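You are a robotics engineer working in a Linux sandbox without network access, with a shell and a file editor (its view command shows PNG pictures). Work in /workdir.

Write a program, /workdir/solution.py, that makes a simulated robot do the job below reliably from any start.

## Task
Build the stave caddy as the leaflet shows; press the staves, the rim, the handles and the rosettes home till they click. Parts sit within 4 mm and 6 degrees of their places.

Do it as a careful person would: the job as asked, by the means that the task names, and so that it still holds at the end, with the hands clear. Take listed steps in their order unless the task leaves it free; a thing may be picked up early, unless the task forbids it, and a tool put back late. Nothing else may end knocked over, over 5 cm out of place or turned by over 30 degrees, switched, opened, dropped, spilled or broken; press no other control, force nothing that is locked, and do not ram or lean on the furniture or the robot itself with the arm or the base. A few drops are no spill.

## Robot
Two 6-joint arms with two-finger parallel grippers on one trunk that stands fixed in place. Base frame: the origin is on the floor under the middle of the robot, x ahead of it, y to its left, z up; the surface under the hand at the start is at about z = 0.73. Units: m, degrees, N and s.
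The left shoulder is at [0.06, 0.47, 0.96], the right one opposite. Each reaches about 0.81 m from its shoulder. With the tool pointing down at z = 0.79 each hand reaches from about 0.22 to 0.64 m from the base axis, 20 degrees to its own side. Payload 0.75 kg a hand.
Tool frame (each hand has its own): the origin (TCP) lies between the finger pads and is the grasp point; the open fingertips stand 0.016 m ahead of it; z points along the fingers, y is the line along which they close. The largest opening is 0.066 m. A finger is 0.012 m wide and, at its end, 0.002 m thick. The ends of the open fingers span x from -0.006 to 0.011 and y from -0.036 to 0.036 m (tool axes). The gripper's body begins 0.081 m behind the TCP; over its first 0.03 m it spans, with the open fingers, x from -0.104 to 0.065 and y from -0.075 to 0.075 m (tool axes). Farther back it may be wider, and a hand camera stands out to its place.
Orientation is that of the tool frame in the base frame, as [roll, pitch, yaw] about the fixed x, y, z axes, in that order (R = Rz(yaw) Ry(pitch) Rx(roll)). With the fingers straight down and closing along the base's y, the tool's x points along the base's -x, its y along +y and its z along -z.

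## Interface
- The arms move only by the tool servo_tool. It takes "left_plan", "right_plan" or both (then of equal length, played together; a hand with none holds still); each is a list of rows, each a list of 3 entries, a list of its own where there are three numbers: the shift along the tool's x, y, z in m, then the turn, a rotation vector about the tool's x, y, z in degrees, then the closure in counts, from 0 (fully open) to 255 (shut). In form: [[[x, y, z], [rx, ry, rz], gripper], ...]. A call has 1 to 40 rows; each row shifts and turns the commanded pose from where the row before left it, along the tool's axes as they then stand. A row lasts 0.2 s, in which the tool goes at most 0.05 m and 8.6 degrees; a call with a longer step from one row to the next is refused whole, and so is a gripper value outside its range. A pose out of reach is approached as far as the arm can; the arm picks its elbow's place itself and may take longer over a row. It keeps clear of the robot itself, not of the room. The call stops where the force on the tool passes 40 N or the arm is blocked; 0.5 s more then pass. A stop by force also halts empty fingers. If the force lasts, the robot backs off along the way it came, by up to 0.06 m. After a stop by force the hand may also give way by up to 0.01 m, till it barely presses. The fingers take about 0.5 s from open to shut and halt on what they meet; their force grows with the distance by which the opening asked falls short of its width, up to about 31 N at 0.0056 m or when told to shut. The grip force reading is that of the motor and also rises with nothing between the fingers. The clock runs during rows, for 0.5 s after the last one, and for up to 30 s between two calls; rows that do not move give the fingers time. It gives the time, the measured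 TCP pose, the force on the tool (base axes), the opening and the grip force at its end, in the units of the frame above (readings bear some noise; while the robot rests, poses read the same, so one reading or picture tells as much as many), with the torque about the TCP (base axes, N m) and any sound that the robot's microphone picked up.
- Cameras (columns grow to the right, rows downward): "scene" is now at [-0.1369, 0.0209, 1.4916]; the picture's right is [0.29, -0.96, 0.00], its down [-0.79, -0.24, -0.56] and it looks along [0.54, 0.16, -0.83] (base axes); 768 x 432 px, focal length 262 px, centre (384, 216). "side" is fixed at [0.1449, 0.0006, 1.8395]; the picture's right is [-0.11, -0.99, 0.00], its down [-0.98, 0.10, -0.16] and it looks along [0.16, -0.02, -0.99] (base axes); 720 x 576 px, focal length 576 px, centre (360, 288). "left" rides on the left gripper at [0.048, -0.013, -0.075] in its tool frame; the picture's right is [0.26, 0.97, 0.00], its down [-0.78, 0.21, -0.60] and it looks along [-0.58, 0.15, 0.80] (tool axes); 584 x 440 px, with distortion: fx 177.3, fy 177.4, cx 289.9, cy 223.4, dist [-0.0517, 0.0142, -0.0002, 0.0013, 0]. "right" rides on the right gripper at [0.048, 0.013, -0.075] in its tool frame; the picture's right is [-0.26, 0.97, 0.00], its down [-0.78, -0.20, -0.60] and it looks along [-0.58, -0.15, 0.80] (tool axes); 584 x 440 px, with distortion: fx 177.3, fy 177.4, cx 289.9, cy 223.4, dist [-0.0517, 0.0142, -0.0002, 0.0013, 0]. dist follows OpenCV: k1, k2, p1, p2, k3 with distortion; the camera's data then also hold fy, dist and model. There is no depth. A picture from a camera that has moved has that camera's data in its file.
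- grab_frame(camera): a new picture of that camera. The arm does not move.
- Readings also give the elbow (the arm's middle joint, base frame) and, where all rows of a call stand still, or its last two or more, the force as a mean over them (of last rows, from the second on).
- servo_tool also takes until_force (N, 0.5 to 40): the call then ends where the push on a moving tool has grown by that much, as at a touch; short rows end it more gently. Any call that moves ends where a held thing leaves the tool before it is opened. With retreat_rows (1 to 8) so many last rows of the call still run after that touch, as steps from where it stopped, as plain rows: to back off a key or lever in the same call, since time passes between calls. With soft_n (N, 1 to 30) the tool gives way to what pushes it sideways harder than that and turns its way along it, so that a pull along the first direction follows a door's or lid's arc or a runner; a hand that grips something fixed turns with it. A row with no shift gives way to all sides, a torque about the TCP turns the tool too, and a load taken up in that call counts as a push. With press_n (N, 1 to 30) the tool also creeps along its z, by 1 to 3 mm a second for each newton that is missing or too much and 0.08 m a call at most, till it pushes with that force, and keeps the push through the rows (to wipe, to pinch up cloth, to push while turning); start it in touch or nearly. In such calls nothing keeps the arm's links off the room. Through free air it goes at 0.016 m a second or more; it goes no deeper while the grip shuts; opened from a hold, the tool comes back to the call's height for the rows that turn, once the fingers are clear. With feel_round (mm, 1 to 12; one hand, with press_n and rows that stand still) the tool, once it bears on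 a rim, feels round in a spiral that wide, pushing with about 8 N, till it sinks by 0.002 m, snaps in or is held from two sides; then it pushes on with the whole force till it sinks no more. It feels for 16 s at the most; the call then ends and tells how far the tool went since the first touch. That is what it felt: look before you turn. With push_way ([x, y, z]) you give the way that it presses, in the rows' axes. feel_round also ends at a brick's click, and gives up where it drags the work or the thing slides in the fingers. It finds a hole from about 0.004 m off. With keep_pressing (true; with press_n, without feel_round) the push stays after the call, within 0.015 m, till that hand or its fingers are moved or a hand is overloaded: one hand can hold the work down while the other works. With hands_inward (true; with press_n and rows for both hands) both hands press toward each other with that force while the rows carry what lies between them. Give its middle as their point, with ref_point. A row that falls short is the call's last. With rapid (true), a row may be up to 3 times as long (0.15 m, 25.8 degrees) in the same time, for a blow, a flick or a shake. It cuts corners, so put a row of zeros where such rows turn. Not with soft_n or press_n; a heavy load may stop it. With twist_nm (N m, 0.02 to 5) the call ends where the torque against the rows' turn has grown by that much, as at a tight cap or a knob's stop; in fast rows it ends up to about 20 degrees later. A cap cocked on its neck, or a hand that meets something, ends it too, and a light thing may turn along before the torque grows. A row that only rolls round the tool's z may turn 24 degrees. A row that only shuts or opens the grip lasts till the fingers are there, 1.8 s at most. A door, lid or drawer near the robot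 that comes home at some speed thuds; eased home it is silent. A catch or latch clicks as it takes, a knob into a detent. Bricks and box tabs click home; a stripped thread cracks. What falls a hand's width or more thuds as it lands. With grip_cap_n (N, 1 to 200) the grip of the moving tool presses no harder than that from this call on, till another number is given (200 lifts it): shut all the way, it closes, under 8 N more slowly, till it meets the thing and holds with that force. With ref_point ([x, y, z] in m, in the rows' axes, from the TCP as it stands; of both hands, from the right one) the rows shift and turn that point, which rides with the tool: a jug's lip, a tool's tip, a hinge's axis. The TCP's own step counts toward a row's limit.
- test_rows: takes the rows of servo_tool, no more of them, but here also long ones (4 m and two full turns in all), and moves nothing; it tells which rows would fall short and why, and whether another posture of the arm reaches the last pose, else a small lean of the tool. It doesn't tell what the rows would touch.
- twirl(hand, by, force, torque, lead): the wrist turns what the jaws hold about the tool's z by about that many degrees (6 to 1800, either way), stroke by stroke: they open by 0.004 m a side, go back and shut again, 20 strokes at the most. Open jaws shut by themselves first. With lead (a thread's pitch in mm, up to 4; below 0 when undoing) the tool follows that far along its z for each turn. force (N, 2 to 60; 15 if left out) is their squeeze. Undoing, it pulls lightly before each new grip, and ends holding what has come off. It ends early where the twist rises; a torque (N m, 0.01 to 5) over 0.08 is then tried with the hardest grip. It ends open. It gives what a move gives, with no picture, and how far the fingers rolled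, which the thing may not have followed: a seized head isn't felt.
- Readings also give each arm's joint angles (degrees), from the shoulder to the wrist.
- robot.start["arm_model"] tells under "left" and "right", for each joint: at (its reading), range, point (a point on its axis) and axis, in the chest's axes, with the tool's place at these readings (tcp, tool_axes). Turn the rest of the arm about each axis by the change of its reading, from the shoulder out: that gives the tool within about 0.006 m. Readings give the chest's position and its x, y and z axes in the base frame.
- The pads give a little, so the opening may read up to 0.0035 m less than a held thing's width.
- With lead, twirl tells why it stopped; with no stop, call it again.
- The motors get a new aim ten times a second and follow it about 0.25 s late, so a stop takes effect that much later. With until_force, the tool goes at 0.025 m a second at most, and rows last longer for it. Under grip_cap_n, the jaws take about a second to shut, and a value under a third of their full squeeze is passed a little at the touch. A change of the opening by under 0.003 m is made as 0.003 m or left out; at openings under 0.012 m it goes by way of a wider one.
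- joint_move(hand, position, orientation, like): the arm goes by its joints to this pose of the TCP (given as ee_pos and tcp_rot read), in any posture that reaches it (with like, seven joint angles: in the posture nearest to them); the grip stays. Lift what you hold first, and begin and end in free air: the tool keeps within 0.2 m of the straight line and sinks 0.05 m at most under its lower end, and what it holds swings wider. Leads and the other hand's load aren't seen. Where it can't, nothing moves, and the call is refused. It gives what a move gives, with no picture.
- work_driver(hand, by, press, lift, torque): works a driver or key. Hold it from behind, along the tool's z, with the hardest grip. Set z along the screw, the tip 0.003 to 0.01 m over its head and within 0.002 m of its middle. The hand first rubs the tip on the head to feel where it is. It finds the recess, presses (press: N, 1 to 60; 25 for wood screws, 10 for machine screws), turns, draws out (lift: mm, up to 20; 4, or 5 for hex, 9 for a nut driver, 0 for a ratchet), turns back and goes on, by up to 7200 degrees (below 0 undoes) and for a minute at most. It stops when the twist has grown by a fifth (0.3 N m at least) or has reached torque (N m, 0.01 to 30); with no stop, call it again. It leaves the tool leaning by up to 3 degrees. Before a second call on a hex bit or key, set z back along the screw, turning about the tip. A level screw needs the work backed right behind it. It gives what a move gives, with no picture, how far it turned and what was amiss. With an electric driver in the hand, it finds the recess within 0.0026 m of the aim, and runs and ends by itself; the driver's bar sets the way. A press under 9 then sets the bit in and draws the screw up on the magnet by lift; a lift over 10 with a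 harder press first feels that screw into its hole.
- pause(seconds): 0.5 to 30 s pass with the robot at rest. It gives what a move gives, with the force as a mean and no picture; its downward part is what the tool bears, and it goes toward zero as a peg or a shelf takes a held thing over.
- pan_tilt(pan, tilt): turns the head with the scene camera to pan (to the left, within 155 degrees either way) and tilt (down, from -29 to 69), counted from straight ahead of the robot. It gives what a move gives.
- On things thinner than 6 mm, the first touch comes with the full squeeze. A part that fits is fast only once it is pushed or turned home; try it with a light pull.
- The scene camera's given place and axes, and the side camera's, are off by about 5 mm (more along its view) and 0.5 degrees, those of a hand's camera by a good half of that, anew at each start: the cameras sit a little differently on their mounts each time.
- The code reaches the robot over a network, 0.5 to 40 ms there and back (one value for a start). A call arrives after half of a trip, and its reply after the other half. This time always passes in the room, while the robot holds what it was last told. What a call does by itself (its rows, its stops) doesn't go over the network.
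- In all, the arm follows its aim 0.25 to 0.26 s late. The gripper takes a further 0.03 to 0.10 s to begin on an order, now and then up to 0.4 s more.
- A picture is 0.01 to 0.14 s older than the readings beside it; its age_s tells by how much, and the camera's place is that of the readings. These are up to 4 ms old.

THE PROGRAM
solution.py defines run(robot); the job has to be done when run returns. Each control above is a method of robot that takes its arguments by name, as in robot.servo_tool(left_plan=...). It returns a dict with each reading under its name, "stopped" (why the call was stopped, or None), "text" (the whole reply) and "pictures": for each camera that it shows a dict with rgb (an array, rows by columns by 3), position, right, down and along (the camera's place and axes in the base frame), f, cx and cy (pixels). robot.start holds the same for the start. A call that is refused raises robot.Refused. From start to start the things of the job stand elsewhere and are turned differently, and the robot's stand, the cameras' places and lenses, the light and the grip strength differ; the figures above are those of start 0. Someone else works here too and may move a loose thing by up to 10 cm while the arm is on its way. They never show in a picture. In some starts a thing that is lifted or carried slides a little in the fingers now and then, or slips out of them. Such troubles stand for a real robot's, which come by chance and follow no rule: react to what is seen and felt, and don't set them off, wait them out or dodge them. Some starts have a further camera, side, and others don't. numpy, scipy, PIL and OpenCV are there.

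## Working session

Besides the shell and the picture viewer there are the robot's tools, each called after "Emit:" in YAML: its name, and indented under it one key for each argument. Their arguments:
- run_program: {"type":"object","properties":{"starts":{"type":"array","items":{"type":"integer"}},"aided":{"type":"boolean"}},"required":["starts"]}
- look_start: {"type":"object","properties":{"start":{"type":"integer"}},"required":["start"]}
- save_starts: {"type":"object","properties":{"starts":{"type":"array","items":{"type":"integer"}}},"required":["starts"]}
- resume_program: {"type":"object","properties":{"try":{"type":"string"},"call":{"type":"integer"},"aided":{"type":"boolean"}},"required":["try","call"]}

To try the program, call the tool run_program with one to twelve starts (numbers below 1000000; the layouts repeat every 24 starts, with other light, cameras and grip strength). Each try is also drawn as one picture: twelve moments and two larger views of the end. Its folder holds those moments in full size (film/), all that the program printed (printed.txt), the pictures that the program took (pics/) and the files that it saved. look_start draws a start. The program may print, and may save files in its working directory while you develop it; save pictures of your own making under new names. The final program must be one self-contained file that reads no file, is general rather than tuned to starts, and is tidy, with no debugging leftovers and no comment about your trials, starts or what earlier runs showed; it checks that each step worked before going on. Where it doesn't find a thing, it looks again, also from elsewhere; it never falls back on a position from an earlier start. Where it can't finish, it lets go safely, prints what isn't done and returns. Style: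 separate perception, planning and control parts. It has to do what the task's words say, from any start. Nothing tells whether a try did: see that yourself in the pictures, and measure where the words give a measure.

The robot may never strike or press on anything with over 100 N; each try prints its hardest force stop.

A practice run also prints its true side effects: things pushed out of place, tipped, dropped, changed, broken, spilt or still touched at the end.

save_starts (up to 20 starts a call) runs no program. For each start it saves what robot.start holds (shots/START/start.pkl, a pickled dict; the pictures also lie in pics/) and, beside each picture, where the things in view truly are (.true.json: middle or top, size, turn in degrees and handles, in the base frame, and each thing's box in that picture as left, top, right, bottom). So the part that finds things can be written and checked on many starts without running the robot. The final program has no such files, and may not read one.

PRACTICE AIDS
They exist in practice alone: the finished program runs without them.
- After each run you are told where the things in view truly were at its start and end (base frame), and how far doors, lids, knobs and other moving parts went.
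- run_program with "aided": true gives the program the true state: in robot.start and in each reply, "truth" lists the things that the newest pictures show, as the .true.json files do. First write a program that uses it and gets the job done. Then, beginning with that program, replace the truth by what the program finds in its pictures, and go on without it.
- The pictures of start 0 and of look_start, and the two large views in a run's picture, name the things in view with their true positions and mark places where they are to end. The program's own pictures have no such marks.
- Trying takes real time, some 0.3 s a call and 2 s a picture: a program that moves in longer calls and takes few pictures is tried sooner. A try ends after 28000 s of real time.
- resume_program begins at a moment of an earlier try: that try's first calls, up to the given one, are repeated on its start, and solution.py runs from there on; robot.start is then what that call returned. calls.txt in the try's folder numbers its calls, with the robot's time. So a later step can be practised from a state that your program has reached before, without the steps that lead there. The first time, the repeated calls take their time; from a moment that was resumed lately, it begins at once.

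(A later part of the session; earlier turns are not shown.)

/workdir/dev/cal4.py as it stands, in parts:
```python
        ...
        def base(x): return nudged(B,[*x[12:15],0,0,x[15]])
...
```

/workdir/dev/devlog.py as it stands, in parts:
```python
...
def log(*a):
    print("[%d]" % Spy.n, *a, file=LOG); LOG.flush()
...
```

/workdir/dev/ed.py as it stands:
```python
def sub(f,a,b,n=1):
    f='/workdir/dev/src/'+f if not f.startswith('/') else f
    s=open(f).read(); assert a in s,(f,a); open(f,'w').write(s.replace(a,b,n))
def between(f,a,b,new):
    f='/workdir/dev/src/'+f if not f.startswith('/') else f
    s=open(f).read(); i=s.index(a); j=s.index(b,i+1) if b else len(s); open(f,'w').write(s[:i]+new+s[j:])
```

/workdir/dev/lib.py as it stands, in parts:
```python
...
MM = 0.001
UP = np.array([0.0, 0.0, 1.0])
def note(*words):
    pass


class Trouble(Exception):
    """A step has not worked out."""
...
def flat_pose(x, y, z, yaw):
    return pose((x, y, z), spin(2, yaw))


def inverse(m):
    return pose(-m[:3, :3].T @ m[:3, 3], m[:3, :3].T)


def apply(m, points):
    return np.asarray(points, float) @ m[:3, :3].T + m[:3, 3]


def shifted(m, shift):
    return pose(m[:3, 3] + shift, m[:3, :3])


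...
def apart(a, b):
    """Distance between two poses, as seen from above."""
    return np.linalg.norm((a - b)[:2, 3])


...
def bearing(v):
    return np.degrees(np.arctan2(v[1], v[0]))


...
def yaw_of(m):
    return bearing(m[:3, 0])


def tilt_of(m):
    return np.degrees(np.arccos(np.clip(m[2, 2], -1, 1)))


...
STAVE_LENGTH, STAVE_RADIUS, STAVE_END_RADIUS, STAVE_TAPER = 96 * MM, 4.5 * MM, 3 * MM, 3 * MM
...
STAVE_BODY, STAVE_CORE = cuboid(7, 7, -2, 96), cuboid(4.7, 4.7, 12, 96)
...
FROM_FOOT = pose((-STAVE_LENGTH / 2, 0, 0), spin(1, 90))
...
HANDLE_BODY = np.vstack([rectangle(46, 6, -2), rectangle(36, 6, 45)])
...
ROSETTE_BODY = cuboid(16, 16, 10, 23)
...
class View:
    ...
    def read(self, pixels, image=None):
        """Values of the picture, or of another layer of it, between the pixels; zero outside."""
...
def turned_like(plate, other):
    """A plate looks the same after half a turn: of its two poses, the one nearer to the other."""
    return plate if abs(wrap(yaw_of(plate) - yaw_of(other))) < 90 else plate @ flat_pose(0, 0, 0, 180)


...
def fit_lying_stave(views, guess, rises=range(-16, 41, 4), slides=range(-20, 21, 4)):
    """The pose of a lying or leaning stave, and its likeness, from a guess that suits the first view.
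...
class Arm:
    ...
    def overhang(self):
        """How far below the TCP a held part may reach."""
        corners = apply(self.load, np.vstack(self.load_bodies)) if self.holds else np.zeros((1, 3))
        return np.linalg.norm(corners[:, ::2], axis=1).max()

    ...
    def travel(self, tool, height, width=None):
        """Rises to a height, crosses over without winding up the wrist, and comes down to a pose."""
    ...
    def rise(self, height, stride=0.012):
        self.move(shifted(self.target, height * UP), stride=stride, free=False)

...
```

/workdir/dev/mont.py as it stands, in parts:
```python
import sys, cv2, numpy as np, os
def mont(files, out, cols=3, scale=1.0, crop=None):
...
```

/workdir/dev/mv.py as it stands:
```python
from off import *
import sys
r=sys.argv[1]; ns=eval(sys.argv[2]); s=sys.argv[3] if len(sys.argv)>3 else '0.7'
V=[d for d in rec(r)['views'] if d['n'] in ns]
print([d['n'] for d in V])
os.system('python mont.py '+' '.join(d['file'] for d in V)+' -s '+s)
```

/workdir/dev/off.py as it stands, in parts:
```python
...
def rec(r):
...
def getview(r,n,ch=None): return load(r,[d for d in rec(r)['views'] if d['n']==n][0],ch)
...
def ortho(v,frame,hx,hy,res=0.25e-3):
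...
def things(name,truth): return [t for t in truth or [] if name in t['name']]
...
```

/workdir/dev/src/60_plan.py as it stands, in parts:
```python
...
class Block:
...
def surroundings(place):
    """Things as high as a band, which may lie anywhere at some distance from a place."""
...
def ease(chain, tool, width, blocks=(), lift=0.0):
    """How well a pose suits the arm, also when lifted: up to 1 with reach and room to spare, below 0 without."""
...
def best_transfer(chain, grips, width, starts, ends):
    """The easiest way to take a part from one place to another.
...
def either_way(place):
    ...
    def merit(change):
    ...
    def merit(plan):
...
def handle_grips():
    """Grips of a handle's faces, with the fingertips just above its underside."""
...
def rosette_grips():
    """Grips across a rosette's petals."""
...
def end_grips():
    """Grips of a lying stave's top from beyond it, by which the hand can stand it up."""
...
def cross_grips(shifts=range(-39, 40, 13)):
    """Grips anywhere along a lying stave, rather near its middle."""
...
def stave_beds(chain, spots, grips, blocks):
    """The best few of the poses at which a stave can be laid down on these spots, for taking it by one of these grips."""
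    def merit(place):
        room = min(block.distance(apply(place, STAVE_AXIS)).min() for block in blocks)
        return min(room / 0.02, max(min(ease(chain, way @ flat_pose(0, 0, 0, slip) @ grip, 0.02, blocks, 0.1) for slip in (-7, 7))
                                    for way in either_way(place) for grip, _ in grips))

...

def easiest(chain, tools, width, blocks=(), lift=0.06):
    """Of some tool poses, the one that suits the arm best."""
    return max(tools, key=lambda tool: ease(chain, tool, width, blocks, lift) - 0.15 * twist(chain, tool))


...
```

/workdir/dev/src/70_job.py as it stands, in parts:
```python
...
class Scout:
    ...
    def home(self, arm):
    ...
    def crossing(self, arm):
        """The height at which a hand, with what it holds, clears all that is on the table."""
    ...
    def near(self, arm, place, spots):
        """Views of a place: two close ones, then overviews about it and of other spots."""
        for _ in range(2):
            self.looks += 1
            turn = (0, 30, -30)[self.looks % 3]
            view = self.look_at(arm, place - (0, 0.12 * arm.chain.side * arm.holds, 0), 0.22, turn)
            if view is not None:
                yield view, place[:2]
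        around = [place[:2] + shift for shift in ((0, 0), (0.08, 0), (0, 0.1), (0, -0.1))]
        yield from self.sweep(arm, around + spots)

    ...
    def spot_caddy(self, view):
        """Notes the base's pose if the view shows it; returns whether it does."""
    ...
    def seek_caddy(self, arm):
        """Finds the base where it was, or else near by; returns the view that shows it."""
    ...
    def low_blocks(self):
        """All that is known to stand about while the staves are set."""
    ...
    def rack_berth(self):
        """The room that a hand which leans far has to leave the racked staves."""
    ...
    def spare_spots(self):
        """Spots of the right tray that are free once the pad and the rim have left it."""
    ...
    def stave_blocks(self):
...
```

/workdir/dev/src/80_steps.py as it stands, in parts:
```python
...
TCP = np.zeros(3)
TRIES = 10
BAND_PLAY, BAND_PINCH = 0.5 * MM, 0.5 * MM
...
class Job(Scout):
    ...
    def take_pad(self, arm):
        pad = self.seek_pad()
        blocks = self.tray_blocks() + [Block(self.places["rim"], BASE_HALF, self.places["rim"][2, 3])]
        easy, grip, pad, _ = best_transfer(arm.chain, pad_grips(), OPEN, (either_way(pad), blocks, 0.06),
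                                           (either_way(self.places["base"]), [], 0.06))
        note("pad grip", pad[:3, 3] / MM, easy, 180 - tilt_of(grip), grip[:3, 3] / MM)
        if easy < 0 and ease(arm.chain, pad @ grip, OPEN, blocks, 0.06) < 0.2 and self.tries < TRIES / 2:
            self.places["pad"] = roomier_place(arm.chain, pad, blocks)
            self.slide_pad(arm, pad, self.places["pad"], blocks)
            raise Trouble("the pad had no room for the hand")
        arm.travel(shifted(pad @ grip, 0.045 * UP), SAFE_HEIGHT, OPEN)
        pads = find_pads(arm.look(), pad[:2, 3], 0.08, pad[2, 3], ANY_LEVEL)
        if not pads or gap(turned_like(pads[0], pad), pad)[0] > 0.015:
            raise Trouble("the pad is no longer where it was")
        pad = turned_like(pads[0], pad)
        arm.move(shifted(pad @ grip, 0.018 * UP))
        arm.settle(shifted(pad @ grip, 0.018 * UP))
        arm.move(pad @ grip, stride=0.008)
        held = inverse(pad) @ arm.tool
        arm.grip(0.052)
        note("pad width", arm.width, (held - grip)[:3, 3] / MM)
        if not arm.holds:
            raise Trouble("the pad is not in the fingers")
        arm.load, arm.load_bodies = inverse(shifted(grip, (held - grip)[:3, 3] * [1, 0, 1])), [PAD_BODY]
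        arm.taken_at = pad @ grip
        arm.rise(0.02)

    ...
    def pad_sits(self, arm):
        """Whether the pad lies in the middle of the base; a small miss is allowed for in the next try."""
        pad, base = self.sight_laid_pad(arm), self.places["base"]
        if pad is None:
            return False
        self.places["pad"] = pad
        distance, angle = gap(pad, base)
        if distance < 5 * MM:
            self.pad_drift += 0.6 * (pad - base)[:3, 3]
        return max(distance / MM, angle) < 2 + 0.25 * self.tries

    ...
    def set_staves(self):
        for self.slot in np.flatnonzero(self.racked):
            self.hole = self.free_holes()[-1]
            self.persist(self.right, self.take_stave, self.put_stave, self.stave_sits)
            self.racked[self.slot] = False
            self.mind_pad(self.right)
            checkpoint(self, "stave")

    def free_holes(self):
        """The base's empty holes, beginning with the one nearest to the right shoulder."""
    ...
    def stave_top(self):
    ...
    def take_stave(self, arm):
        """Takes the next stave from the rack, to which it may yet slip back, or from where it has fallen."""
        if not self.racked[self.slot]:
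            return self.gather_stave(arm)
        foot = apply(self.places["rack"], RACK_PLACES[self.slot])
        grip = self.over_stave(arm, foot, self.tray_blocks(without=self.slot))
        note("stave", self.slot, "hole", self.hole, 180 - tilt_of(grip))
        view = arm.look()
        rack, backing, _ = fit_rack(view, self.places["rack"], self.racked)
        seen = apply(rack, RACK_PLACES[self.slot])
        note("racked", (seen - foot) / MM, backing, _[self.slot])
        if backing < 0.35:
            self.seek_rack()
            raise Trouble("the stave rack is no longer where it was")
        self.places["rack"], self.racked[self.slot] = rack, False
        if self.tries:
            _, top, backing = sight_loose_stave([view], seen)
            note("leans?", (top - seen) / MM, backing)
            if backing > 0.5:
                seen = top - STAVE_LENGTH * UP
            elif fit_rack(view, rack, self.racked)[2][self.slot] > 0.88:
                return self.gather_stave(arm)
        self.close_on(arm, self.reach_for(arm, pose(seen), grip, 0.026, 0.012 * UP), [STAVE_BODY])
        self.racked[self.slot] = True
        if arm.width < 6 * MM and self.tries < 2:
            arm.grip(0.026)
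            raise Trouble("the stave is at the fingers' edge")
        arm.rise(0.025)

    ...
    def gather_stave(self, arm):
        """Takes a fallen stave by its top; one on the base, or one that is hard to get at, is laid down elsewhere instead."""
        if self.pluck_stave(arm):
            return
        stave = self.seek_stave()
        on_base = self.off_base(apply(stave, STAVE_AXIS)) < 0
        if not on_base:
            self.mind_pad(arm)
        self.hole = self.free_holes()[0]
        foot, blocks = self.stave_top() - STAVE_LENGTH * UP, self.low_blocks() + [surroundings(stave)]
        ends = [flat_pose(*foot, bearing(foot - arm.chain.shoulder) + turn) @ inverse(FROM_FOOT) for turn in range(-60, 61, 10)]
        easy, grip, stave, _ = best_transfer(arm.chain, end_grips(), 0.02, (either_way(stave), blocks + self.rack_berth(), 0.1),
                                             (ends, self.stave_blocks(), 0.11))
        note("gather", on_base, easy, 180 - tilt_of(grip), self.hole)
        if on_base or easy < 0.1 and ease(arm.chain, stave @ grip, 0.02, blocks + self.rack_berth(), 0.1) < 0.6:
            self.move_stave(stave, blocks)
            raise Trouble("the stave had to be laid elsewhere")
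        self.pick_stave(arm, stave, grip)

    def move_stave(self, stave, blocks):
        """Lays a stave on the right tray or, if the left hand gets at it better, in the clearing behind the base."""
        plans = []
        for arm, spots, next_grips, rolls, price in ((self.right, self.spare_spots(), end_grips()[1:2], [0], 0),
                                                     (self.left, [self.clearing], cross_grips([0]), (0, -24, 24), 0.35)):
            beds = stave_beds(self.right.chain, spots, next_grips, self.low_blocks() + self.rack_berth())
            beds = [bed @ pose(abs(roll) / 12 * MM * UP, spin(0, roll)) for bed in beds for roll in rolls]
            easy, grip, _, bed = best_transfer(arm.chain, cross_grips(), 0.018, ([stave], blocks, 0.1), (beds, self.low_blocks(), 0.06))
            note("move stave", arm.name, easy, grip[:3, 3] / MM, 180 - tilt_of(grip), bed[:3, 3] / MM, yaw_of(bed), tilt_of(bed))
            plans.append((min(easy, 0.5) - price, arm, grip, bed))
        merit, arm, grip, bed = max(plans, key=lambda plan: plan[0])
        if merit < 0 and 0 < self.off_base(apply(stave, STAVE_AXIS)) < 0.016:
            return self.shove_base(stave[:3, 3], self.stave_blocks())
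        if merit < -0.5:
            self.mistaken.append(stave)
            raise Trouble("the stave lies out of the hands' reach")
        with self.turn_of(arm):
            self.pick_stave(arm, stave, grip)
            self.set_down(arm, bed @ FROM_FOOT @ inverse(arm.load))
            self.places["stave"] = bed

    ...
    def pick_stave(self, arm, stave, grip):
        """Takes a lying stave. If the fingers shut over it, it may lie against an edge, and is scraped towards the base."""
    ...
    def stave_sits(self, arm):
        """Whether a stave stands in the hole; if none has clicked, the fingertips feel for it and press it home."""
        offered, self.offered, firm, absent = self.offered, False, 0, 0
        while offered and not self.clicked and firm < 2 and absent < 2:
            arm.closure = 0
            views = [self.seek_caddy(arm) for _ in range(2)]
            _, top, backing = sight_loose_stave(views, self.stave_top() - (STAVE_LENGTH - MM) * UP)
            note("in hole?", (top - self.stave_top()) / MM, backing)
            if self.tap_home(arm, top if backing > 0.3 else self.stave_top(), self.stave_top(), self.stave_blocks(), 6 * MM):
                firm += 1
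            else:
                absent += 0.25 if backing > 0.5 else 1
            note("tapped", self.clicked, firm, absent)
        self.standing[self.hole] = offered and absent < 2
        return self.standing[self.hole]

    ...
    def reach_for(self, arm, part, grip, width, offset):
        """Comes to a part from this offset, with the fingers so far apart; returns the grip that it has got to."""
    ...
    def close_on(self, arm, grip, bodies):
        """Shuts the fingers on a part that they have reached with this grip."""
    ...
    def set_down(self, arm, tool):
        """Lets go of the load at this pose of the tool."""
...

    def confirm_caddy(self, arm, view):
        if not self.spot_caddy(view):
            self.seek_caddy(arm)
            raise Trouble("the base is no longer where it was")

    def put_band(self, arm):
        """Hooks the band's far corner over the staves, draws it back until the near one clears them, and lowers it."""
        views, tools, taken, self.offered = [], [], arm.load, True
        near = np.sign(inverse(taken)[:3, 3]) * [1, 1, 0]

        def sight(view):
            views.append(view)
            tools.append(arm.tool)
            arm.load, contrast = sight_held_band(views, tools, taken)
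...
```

```bash
cd /workdir/runs; for d in 088* 089* 090* 091*; do echo == $d; cut -c1-170 $d/log.txt | head -48; done
```

```text
== 088_start5002
[467] case 0.4685557720282905 /workdir/runs/087_start5002/ck_813.pkl job.persist(job.right, job.take_rosette, job.put_rosette, job.rosette_sits); log("DONE"); job.withdra
[817]   fits [0.38 0.14 0.52]
[817]   fits [0.38 0.18 0.39]
[817] rosette [ 478.89 -357.73  762.  ] 180.0 138.0 0.525
[817] rosette grip 0.425 142.0 38.0 68.0
[819] rosette again [ 0.   -0.75  0.  ] 180.0 0.66
[824] reached [ 0.57 -0.74 -2.31]
[825] closed 0.018
[830] TROUBLE the rosette had to be laid down anew
[837]   fits [ 0.15  0.63 -0.21]
[837]   fits [ 0.38  0.54 -0.24]
[837] rosette [ 329.37 -329.68  738.  ] 52.0 144.0 0.635
[837] rosette grip 0.356 24.0 28.0 24.0
[839] rosette again [ 1.5 -1.5  0. ] 52.0 0.571
[841] reached [-2.    1.25 -0.47]
[842] closed 0.024
[845] caddy [-38.3   -5.91  84.44] 41.521 [0.23 0.12 0.22 0.34]
[847] caddy [ 1.03  0.25 84.78] -0.593 [0.59 0.08 0.13 0.12 0.08]
[847] TROUBLE the base is no longer where it was
[851] caddy [ -7.01 -20.03  83.95] 82.977 [0.25 0.12 0.16 0.27 0.09]
[853] caddy [-0.22  0.52 84.35] 0.173 [0.78]
[853] TROUBLE the base is no longer where it was
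[857] caddy [ 4.48 -0.77 84.02] 1.701 [0.23 0.12 0.13 0.21 0.11]
[859] caddy [ 2.06 -2.04 87.26] -3.4 [0.79]
[859] TROUBLE the base is no longer where it was
[863] caddy [ 7.92 -1.54 82.7 ] -5.858 [0.25 0.1  0.25 0.2 ]
[865] caddy [-1.99  1.9  84.12] 3.235 [0.61 0.12 0.11 0.12]
[865] TROUBLE the base is no longer where it was
[869] caddy [ 4.69  1.94 84.02] 3.324 [0.17 0.12 0.13 0.17 0.06]
[871] caddy [-0.13  0.21 84.78] 0.082 [0.79]
[871] TROUBLE the base is no longer where it was
[875] caddy [-13.91 -17.97  84.7 ] 91.025 [0.2  0.11 0.13 0.25 0.11]
[877] caddy [ 2.04 -1.39 85.63] -3.231 [0.75]
[877] TROUBLE the base is no longer where it was
[881] caddy [-16.88 -16.42  84.23] -86.435 [0.27 0.08 0.22 0.3 ]
[883] caddy [-1.88  0.85 84.5 ] 3.028 [0.68 0.06 0.09 0.1  0.09]
[883] TROUBLE the base is no longer where it was
[887] caddy [-19.79  -7.41  65.98] 88.542 [0.2  0.07 0.16 0.42 0.06]
[889] caddy [-0.31  0.57 84.6 ] 0.285 [0.74]
[889] TROUBLE the base is no longer where it was
[893] caddy [ 5.35  2.65 83.91] 4.731 [0.23 0.1  0.18 0.21 0.07]
[895] caddy [ 2.05 -2.01 86.66] -3.305 [0.82]
[895] TROUBLE the base is no longer where it was
[897] TROUBLE it does not come to sit right
[897] Traceback (most recent call last):
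  File "solution.py", line 3313, in run
    try: f(robot)
         ~^^^^^^^
== 089_start263
[467] case 0.24142135623729027 /workdir/runs/087_start263/ck_582.pkl job.fit_on_rim(); log("DONE")
[582] RESYNC right [ 0.07 -0.07  0.12 -0.05  0.29  0.19  0.09 -0.13 -0.09 -0.12  0.07 -0.02]
[598] rim grip [357.93 -53.16 839.71] 21.178 0.0 [ 0.  40.5  7.6] 1.0
[600] rim again [ 0.42  0.03 -0.16] 20.742 0.984
[605] reached [-0.1   0.38 -1.29]
[606] closed 0.022
[609] load [ 0.11 -0.76 -0.36  0.21 -0.26 -0.08] [0.88 0.88]
[609] caddy [-0.26  0.64  1.32] 0.262 [0.95]
[613] land [-0.3   0.4   4.46] [ 0.36  1.38 -1.4 ]
[616]    >> heard: snap
[616] press 3 [ 6.  -0.6 -2.9 -8.4  1.1] [ 13.    0.1  -2.5 -13.5  14.8] 1
[617] try -0.4 0 [-0.3   0.4   4.46] [ 0.36  1.38 -1.4 ] [ -0.25  -2.72 -12.5 ] [-2.9 -1.8  5.2]
[621] rim on [-0.34 -3.09  1.56] 0.285 0.978 True
[621] DONE
== 090_start207
[467] case 0.4231540550351606 /workdir/runs/087_start207/ck_306.pkl job.persist(job.right, job.take_stave, job.put_stave, job.stave_sits); job.mind_pad(job.right); log("D
[308] caddy [ 0.16 -0.34 -0.  ] 0.078 [0.93]
[316] stray? [-0.66  2.93  0.  ] 0.533 [-0.53  0.53 96.  ] 0.674
[318] stray again [ 0.38 -0.1  96.  ] 0.725
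[323] reached [ 0.24 -0.13  0.69]
[324] closed 0.008
[327] caddy [-0.17  0.25 -0.  ] -0.089 [0.96]
[329] held [-0.05 -0.48  0.01] 0.147 0.789
[329] caddy [ 0.23 -0.17 -0.  ] -0.028 [0.97]
[335] land [ 0.49 -0.33  4.62] [ 0.26 -0.75 -1.89]
[341]    >> heard: snap
[341] press 4 [  6.    0.3  -1.  -11.    8.8] [ 16.5  -0.7  -2.  -12.7  16.6] 1
[342] try -0.4 0 [ 0.49 -0.33  4.62] [ 0.26 -0.75 -1.89] [ -0.79  -2.07 -12.77] [ 0.8  2.9 -0.7]
[346] caddy [-0.09  0.35  0.  ] 0.028 [0.86]
[346] pad on base [-1.38  0.28  0.  ] -0.668 [0.82 0.82 0.26 0.06]
[346] DONE
== 091_start155
[467] case 0.4449489742782688 /workdir/runs/081_start155/ck_116.pkl job.persist(job.right, job.take_stave, job.put_stave, job.stave_sits); job.mind_pad(job.right); log("D
[118] caddy [0.06 0.17 0.  ] -0.066 [1.]
[126] stray? [ -1.33 -31.75   0.  ] 0.082 [-1.33 -1.35 95.98] 0.223
[142] lying? [275.61 -74.11 735.56] 0.322 [274.46 -73.63 735.04] 166.637 1.306 0.413 4
[144] caddy [-0.05  0.13  0.  ] 0.082 [1.]
[144] pad on base [ 1.56 -0.12  0.  ] 0.7 [0.92 0.92 0.22 0.22]
[144] gather False -0.682 35.0 2
[144] move stave right -0.683 [39.   0.  17.1] 0.0 [ 241.18 -372.49  741.48] -45.0 0.0
[144] move stave left -0.68 [ 0.   0.  17.1] 0.0 [454.   -19.74 736.5 ] 15.0 24.0
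[144] shove right [-0.18 -0.98 -0.  ] 0.0 0.037
[152] TROUBLE the stave had to be laid elsewhere
[157] caddy [-1.92 -1.71  0.  ] 5.801 [0.34 1.  ]
[163] stray? [ 22.95 -24.29   0.  ] 0.089 [ 3.98  3.34 95.86] 0.239
[177] lying? [274.72 -73.62 734.83] 0.378 [274.59 -74.12 734.83] 166.21 0.263 0.405 4
[179] caddy [0.19 0.29 0.  ] 0.03 [1.]
[179] pad on base [ 1.4  -1.06  0.  ] 1.049 [0.92 0.97 0.22 0.33]
[179] gather False 0.599 35.0 2
[181] lying again [3.36 1.5  3.8 ] 0.95 0.439
[186] reached [-0.99  1.12 -1.38]
[188] picked 0.008 [ 0.47  1.02 -8.33] [-1.7 -2.5  1.1]
[191] caddy [-0.55 -0.48 -0.  ] -0.096 [1.]
[193] held [ 0.11  0.61 -0.24] 1.828 0.55
[195] held [-0.15  0.18  0.2 ] 1.257 0.493
[195] caddy [-0.81  2.23  0.  ] 0.31 [0.15 0.2 ]
[201] land [2.   0.66 5.5 ] [-2.16  2.96  3.8 ]
[206] land [-0.74 -1.    5.6 ] [ 0.11  0.   -2.33]
[210] press 2 [ 6.   6.3 -2.5 -8.4 15.5] [  9.5  10.9  -5.7 -11.9  19.3] 0
[211] try -0.4 0 [-0.74 -1.    5.6 ] [ 0.11  0.   -2.33] [ 10.68  -5.91 -11.98] [1.6 2.4 1. ]
[215] caddy [0.34 0.28 0.  ] 0.238 [0.92]
[217] caddy [-0.11 -0.14  0.  ] 0.041 [0.91]
[217] in hole? [0.16 0.24 1.  ] 0.868
[228] press 7 [ 6.   0.7 -0.5  0.5 10.2] [27.   0.  -0.3  0.5 31.8] 0
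[230] tapped False 1 0
[232] caddy [0.   0.11 0.  ] -0.089 [0.93]
[234] caddy [-0.08  0.12  0.  ] 0.002 [0.92]
[234] in hole? [0.   0.27 1.  ] 0.961
[250] press 8 [ 6.   0.7  0.3  0.6 11.4] [30.5  0.6  0.   0.7 33. ] 0
[252] tapped False 2 0
[254] caddy [ 0.28 -0.06  0.  ] 0.073 [0.98]
[254] pad on base [ 1.29 -1.16  0.  ] 0.83 [0.97 0.97 0.19 0.31]
[254] DONE
```

```bash
cd /workdir/dev; ./py mv.py 088_start5002 "[839,845,847,851,853,857,859,863,865]" 0.8; cat > /tmp/t.py <<'EOF'
from off import *
R=rec('091_start155')
print([ (t['centre'],t['tilt']) for t in things('stave',R['views'][-1]['truth']) if t['centre'][0]<0.3])
for c in R['calls']:
    if c[3].get('heard'): print(c[0],c[3]['heard'])
import re
for f in sorted(glob.glob('/workdir/runs/08[1-6]*/log.txt')):
    r=f.split('/')[-2]; T=open(f).read()
    try: v=[v for v in rec(r)['views'] if len(things('stave',v['truth']))>8][-1]
    except: continue
    b=things('base',v['truth'])
    S=[t for t in things('stave',v['truth']) if abs(t['centre'][2]-0.784)<0.0012]
    print(r,'seated',len(S),'flipped',sum(t['tilt']>90 for t in S),'snaps',T.count('heard: snap'),'unclicked',T.count('tapped False 2'))
EOF
./py /tmp/t.py
```

```text
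[839, 845, 847, 851, 853, 857, 859, 863, 865]
[([0.27, -0.039, 0.784], 180)]
081_start144 seated 1 flipped 0 snaps 1 unclicked 0
081_start145 seated 0 flipped 0 snaps 0 unclicked 0
081_start146 seated 0 flipped 0 snaps 0 unclicked 0
081_start147 seated 8 flipped 1 snaps 7 unclicked 1
081_start148 seated 4 flipped 1 snaps 3 unclicked 1
081_start149 seated 10 flipped 1 snaps 9 unclicked 1
081_start150 seated 10 flipped 1 snaps 9 unclicked 1
081_start151 seated 10 flipped 1 snaps 9 unclicked 1
081_start152 seated 0 flipped 0 snaps 0 unclicked 0
081_start153 seated 10 flipped 0 snaps 10 unclicked 0
081_start154 seated 5 flipped 0 snaps 5 unclicked 0
081_start155 seated 0 flipped 0 snaps 0 unclicked 0
```

View /workdir/v/a.png

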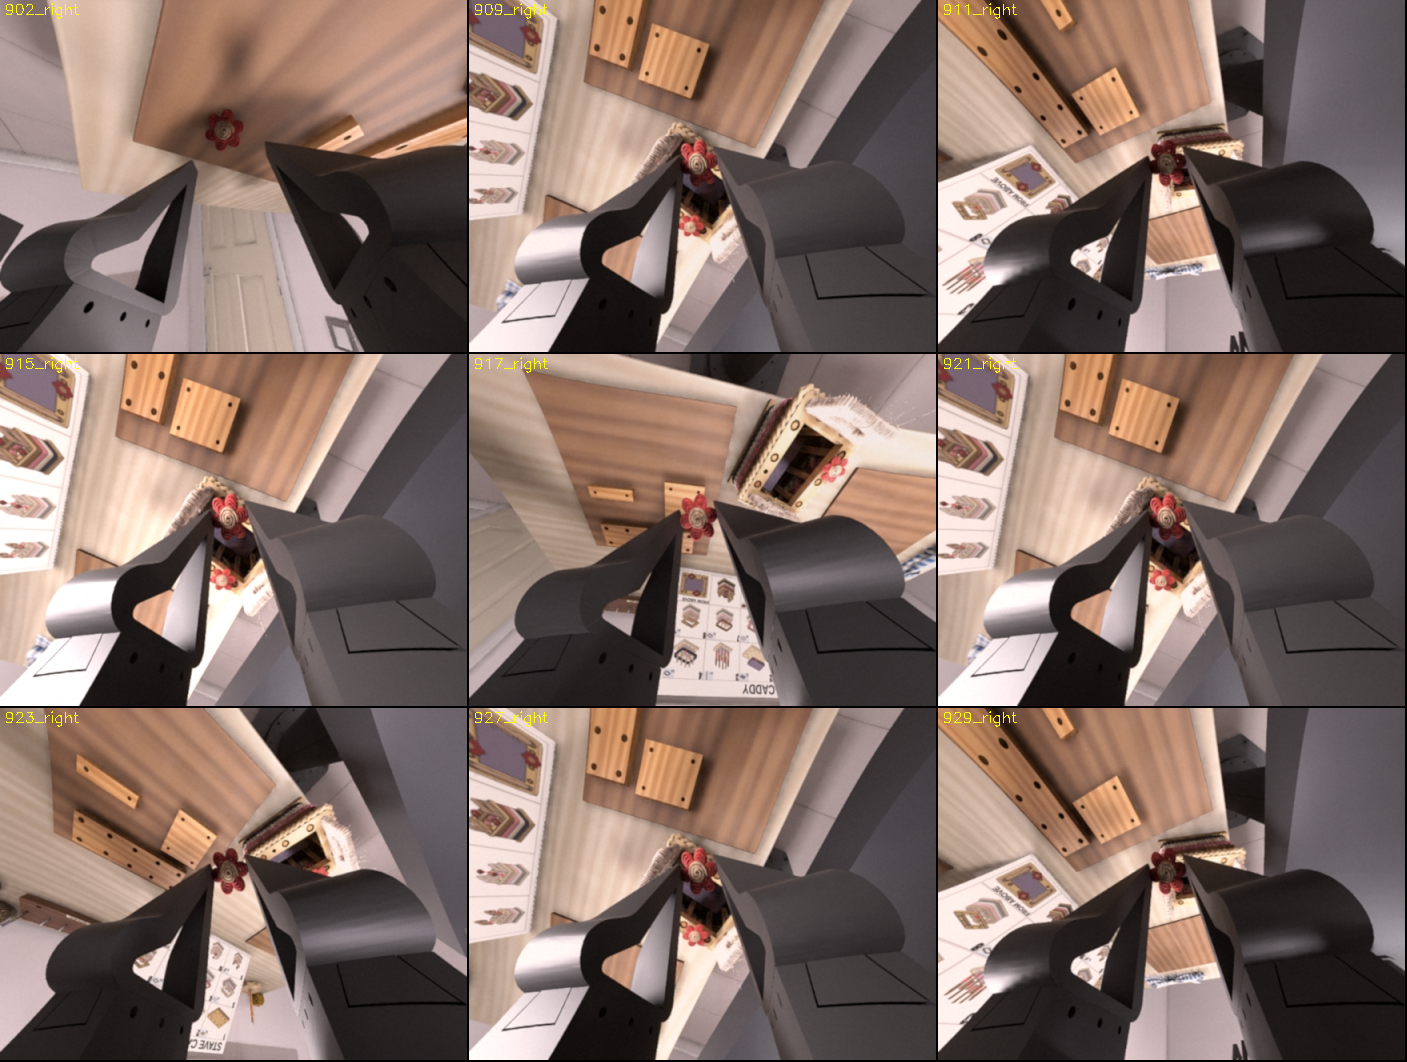

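```bash
cd /workdir/dev; cat > /tmp/t.py <<'EOF'
from off import *
import re
ims=[]
for f in sorted(glob.glob('/workdir/runs/081*/log.txt')):
    r=f.split('/')[-2]; T=open(f).read()
    for n in re.findall(r'\[(\d+)\] lying again',T)[:3]:
        v=getview(r,int(n)); S=[t for t in things('stave',v.truth) if 80<t['tilt']<100]
        if not S: continue
        t=S[0]; c=np.array(t['centre'])
        if np.linalg.norm((c-v.eye)[:2])>0.06 or len(ims)>=8: continue
        P,l=fit_lying_stave([v],flat_pose(*c,t['yaw']+90),[0],range(-12,13,2))
        if l<0.25: continue
        print(r,n,t); ims.append(ortho(v,P,0.06,0.012,0.1e-3))
cv2.imwrite('/workdir/v/a.png',np.vstack(ims))
EOF
./py /tmp/t.py | cut -c1-250
```

```text
081_start148 160 {'name': 'wooden stave', 'centre': [0.322, -0.078, 0.735], 'size': [0.009, 0.009, 0.096], 'yaw': -98.0, 'tilt': 90, 'foot_top_z': [0.729, 0.74]}
081_start148 196 {'name': 'wooden stave', 'centre': [0.374, -0.326, 0.742], 'size': [0.009, 0.009, 0.096], 'yaw': -120.0, 'tilt': 90, 'foot_top_z': [0.737, 0.748]}
081_start148 366 {'name': 'wooden stave', 'centre': [0.365, -0.073, 0.735], 'size': [0.009, 0.009, 0.096], 'yaw': -104.0, 'tilt': 90, 'foot_top_z': [0.729, 0.74]}
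081_start149 255 {'name': 'wooden stave', 'centre': [0.391, -0.357, 0.743], 'size': [0.009, 0.009, 0.096], 'yaw': 46.0, 'tilt': 90, 'foot_top_z': [0.737, 0.748]}
081_start149 287 {'name': 'wooden stave', 'centre': [0.396, -0.417, 0.742], 'size': [0.009, 0.009, 0.096], 'yaw': 32.0, 'tilt': 90, 'foot_top_z': [0.737, 0.748]}
081_start150 136 {'name': 'wooden stave', 'centre': [0.328, -0.039, 0.766], 'size': [0.009, 0.009, 0.096], 'yaw': -120.0, 'tilt': 90, 'foot_top_z': [0.76, 0.773]}
081_start150 173 {'name': 'wooden stave', 'centre': [0.339, -0.355, 0.742], 'size': [0.009, 0.009, 0.096], 'yaw': 1.0, 'tilt': 90, 'foot_top_z': [0.736, 0.749]}
081_start153 235 {'name': 'wooden stave', 'centre': [0.442, -0.405, 0.742], 'size': [0.009, 0.009, 0.096], 'yaw': 44.0, 'tilt': 90, 'foot_top_z': [0.737, 0.748]}
```

View /workdir/v/a.png

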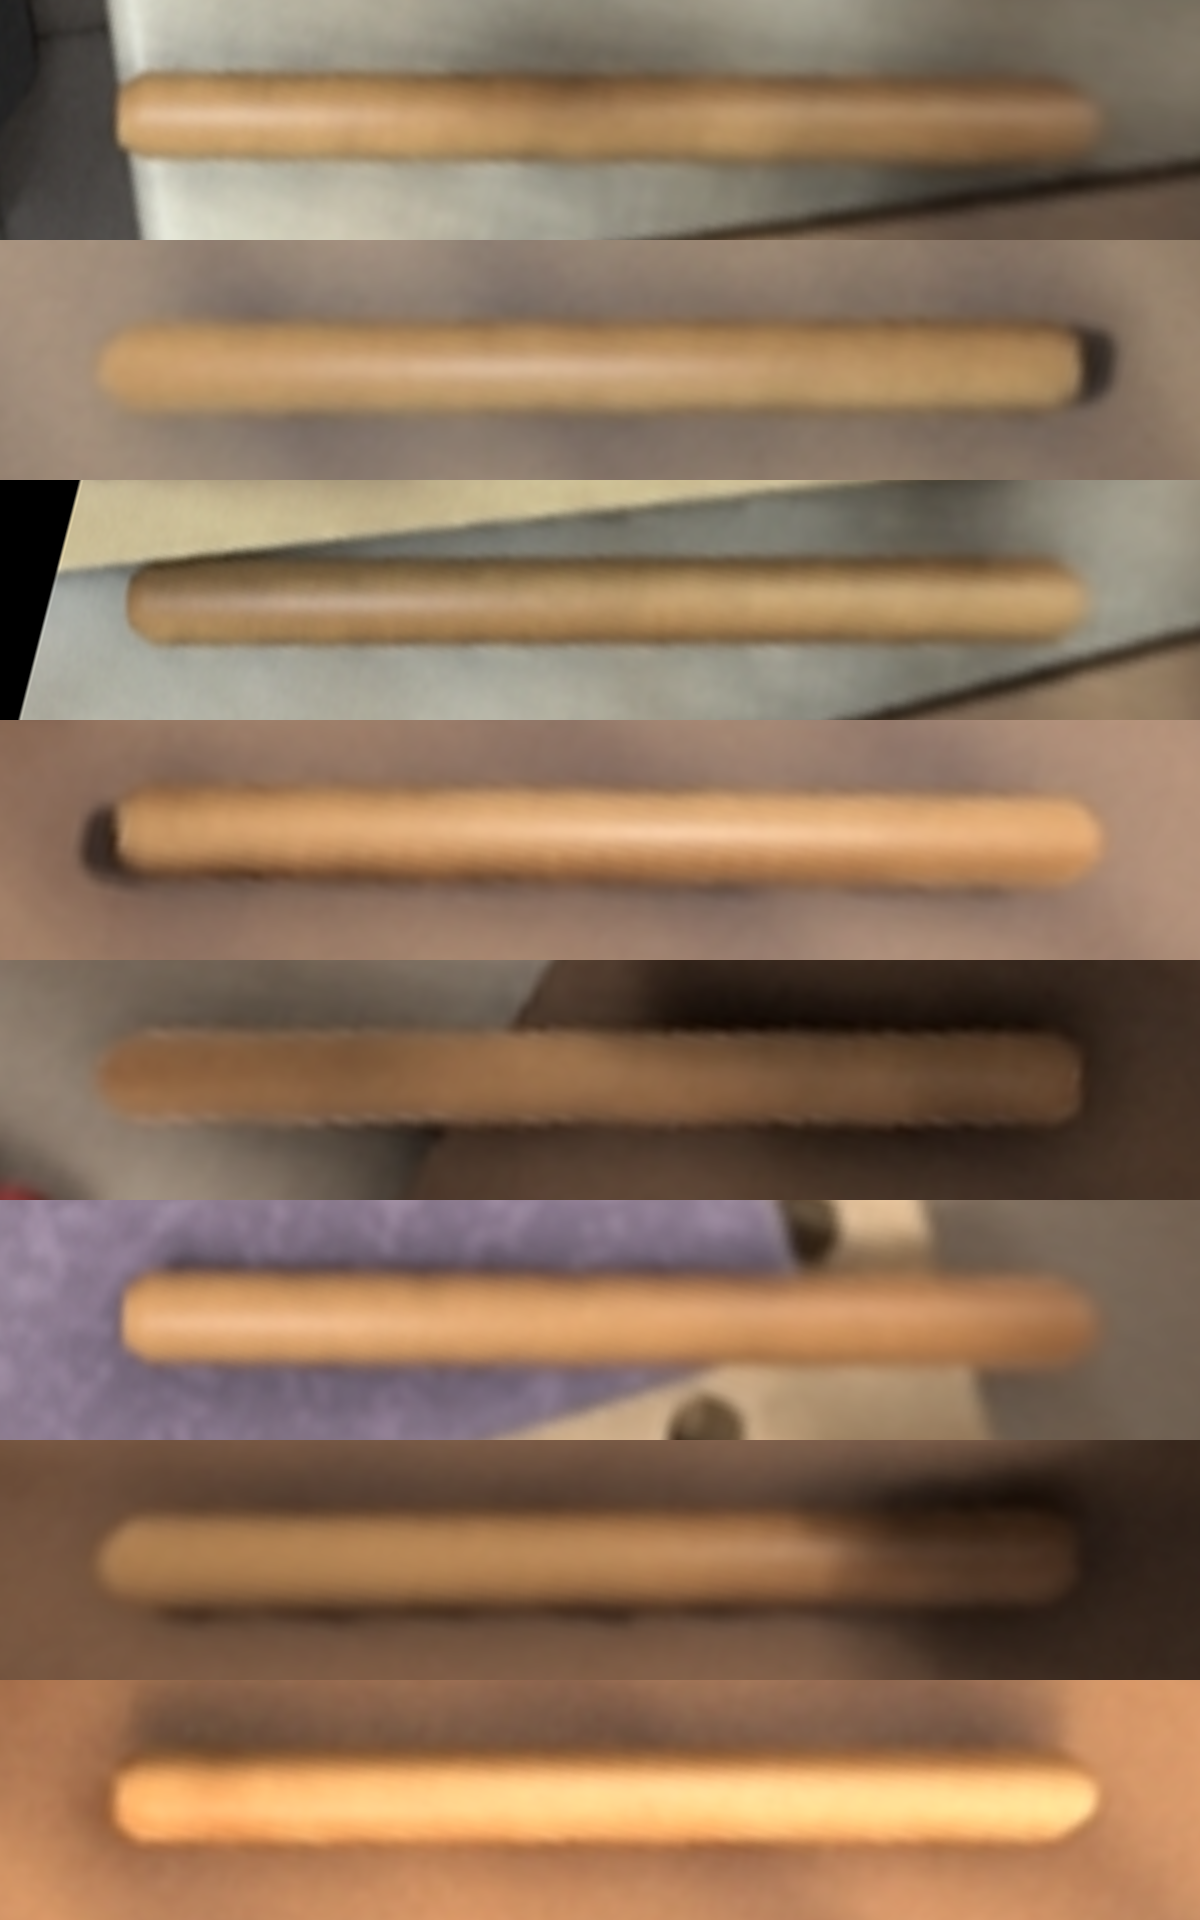

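```bash
cd /workdir/dev; sed -i 's/print(r,n,t); ims/print(r,n,apply(inverse(P),v.eye)*1000); ims/' /tmp/t.py; ./py /tmp/t.py
```

```text
081_start148 160 [-51.72   9.4  114.06]
081_start148 196 [ 44.93   7.58 132.5 ]
081_start148 366 [-15.27   8.75 113.03]
081_start149 255 [-45.45 -12.7  137.42]
081_start149 287 [ 52.23  10.9  129.44]
081_start150 136 [-35.9   15.6  118.62]
081_start150 173 [ 52.5   14.9  130.88]
081_start153 235 [-48.33 -14.72 128.63]
```

```bash
cd /workdir/dev; cat > /tmp/e.py <<'EOF'
from ed import *
between('60_plan.py','''        return min(room / 0.02, max(min(ease''','def easiest(','''        return min(room / 0.02, max(min(ease(chain, place @ flat_pose(0, 0, 0, slip) @ grip, 0.02, blocks, 0.1) for slip in (-7, 7))
                                    for grip, _ in grips))

    beds = [flat_pose(*spot + STAVE_RADIUS * UP, yaw) for spot in spots for yaw in range(0, 360, 15)]
    merits = np.array([merit(bed) for bed in beds])
    return [beds[k] for k in merits.argsort()[-12:] if merits[k] > merits.max() - 0.2]


def upright_ways(chain, foot):
    """The poses, counted as a lying stave's, of a stave that stands on this foot."""
    return [flat_pose(*foot, bearing(foot - chain.shoulder) + turn) @ inverse(FROM_FOOT) for turn in range(-60, 61, 10)]


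''')
sub('80_steps.py','''            self.hole = self.free_holes()[-1]
''','''            self.hole, self.upended, self.turns = self.free_holes()[-1], False, 0
            self.places.pop("stave", None)
''')
sub('80_steps.py','''        if not self.racked[self.slot]:
            return self.gather_stave(arm)
''','''        if self.upended:
            return self.turn_stave(arm)
        if not self.racked[self.slot]:
            return self.gather_stave(arm)
''')
between('80_steps.py','''        foot, blocks = self.stave_top() - STAVE_LENGTH * UP, self.low''','''        """Lays a stave on the right tray''','''        ways = [turned_like(stave, self.places["stave"])] if self.turns else either_way(stave)
        blocks = self.low_blocks() + [surroundings(stave)]
        ends = upright_ways(arm.chain, self.stave_top() - STAVE_LENGTH * UP), self.stave_blocks(), 0.11
        easy, grip, stave, _ = best_transfer(arm.chain, end_grips(), 0.02, (ways, blocks + self.rack_berth(), 0.1), ends)
        note("gather", on_base, easy, 180 - tilt_of(grip), self.hole)
        if on_base or easy < 0.1 and ease(arm.chain, stave @ grip, 0.02, blocks + self.rack_berth(), 0.1) < 0.6:
            self.move_stave(ways, blocks)
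            raise Trouble("the stave had to be laid elsewhere")
        self.pick_stave(arm, stave, grip)

    def turn_stave(self, arm):
        """Draws out a stave that stands on its head and lays it down, to be taken by its other end."""
        blocks = self.low_blocks() + self.rack_berth()
        starts = upright_ways(arm.chain, self.stave_top() - STAVE_LENGTH * UP), self.stave_blocks(), 0.11
        beds = stave_beds(arm.chain, self.spare_spots(), end_grips()[1:2], blocks)
        _, grip, stave, bed = best_transfer(arm.chain, end_grips(), 0.02, starts, (beds, blocks, 0.1))
        note("turn stave", _, 180 - tilt_of(grip), bed[:3, 3] / MM, yaw_of(bed))
        arm.travel(shifted(stave @ grip, 0.04 * UP), self.floor, 0.022)
        held = self.reach_for(arm, stave, shifted(grip, -4 * MM * UP), 0.022, 0.025 * UP)
        self.close_on(arm, inverse(FROM_FOOT) @ held, [STAVE_BODY])
        arm.rise(0.018, stride=0.003)
        self.places["stave"], self.turns = either_way(bed)[1], self.turns + 1
        self.set_down(arm, bed @ held)
        raise Trouble("the stave had to be turned")

    def move_stave(self, ways, blocks):
''')
sub('80_steps.py','easy, grip, _, bed = best_transfer(arm.chain, cross_grips(), 0.018, ([stave], blocks, 0.1)','easy, grip, stave, bed = best_transfer(arm.chain, cross_grips(), 0.018, (ways, blocks, 0.1)')
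sub('80_steps.py','price, arm, grip, bed))','price, arm, grip, stave, bed))')
sub('80_steps.py','merit, arm, grip, bed = max','merit, arm, grip, stave, bed = max')
sub('80_steps.py','''        """Whether a stave stands in the hole; if none has clicked, the fingertips feel for it and press it home."""
''','''        """Whether a stave stands in the hole; if none has clicked, the fingertips feel for it and press it home.

        Its ends look alike, but only its foot clicks: one that had fallen and does not click stands on its head.
        """
''')
sub('80_steps.py','''        self.standing[self.hole] = offered and absent < 2
''','''        self.upended = firm == 2 and not self.clicked and "stave" in self.places and self.tries < TRIES - 5
        self.standing[self.hole] = offered and absent < 2 and not self.upended
''')
sub('80_steps.py','TRIES = 10','TRIES = 14')
sub('80_steps.py','< 0.2 and self.tries < TRIES / 2','< 0.2 and self.tries < 5')
sub('80_steps.py','< 2 + 0.25 * self.tries','< min(2 + 0.25 * self.tries, 4)')
sub('80_steps.py','self.hole, self.upended, self.turns = self.free_holes()[-1], False, 0','self.hole, self.upended, self.turned = self.free_holes()[-1], False, False')
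sub('80_steps.py','if self.turns else','if self.turned else')
sub('80_steps.py','self.places["stave"], self.turns = either_way(bed)[1], self.turns + 1','self.places["stave"], self.turned = either_way(bed)[1], True')
between('80_steps.py','    def confirm_caddy(self, arm, view):','    def put_band','''    def confirm_caddy(self, arm, view):
        """Notes where the view shows the base. If it does not, the base is sought from elsewhere, and a second try makes do with that."""
        known, tool = self.places["base"], arm.target
        if not self.spot_caddy(view):
            self.seek_caddy(arm)
            if not self.tries or apart(known, self.places["base"]) > 4 * MM:
                raise Trouble("the base is no longer where it was")
            arm.travel(tool, self.crossing(arm))

''')
sub('70_job.py','0.12 * arm.chain.side * arm.holds','0.12 * arm.chain.side * (arm.overhang() > 0.04)')
EOF
./py /tmp/e.py; ./build.sh; grep -c "heard: snap" ../runs/087*/log.txt | tr '\n' ' '; grep -h "heard" ../runs/087*/log.txt | sed 's/^\[[0-9]*\]//' | sort | uniq -c; cat > /tmp/t.py <<'EOF'
from off import *
for g,_ in rosette_grips()+handle_grips():
    B=ROSETTE_BODY if any(g is x for x,_ in []) else None
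for G,B in ((rosette_grips(),ROSETTE_BODY),(handle_grips(),HANDLE_BODY)):
    print([round(np.linalg.norm(apply(inverse(g),B)[:,::2],axis=1).max()*1000) for g,_ in G])
EOF
./py /tmp/t.py
```

```text
../runs/087_start145/log.txt:15 ../runs/087_start207/log.txt:2 ../runs/087_start227/log.txt:0 ../runs/087_start239/log.txt:15 ../runs/087_start243/log.txt:15 ../runs/087_start259/log.txt:15 ../runs/087_start263/log.txt:10 ../runs/087_start264/log.txt:15 ../runs/087_start276/log.txt:15 ../runs/087_start280/log.txt:15 ../runs/087_start299/log.txt:15 ../runs/087_start5002/log.txt:14     146     >> heard: snap
[28, 27, 26, 25, 26, 27, 28, 29]
[53, 53, 55, 51, 55, 53, 53, 55]
```

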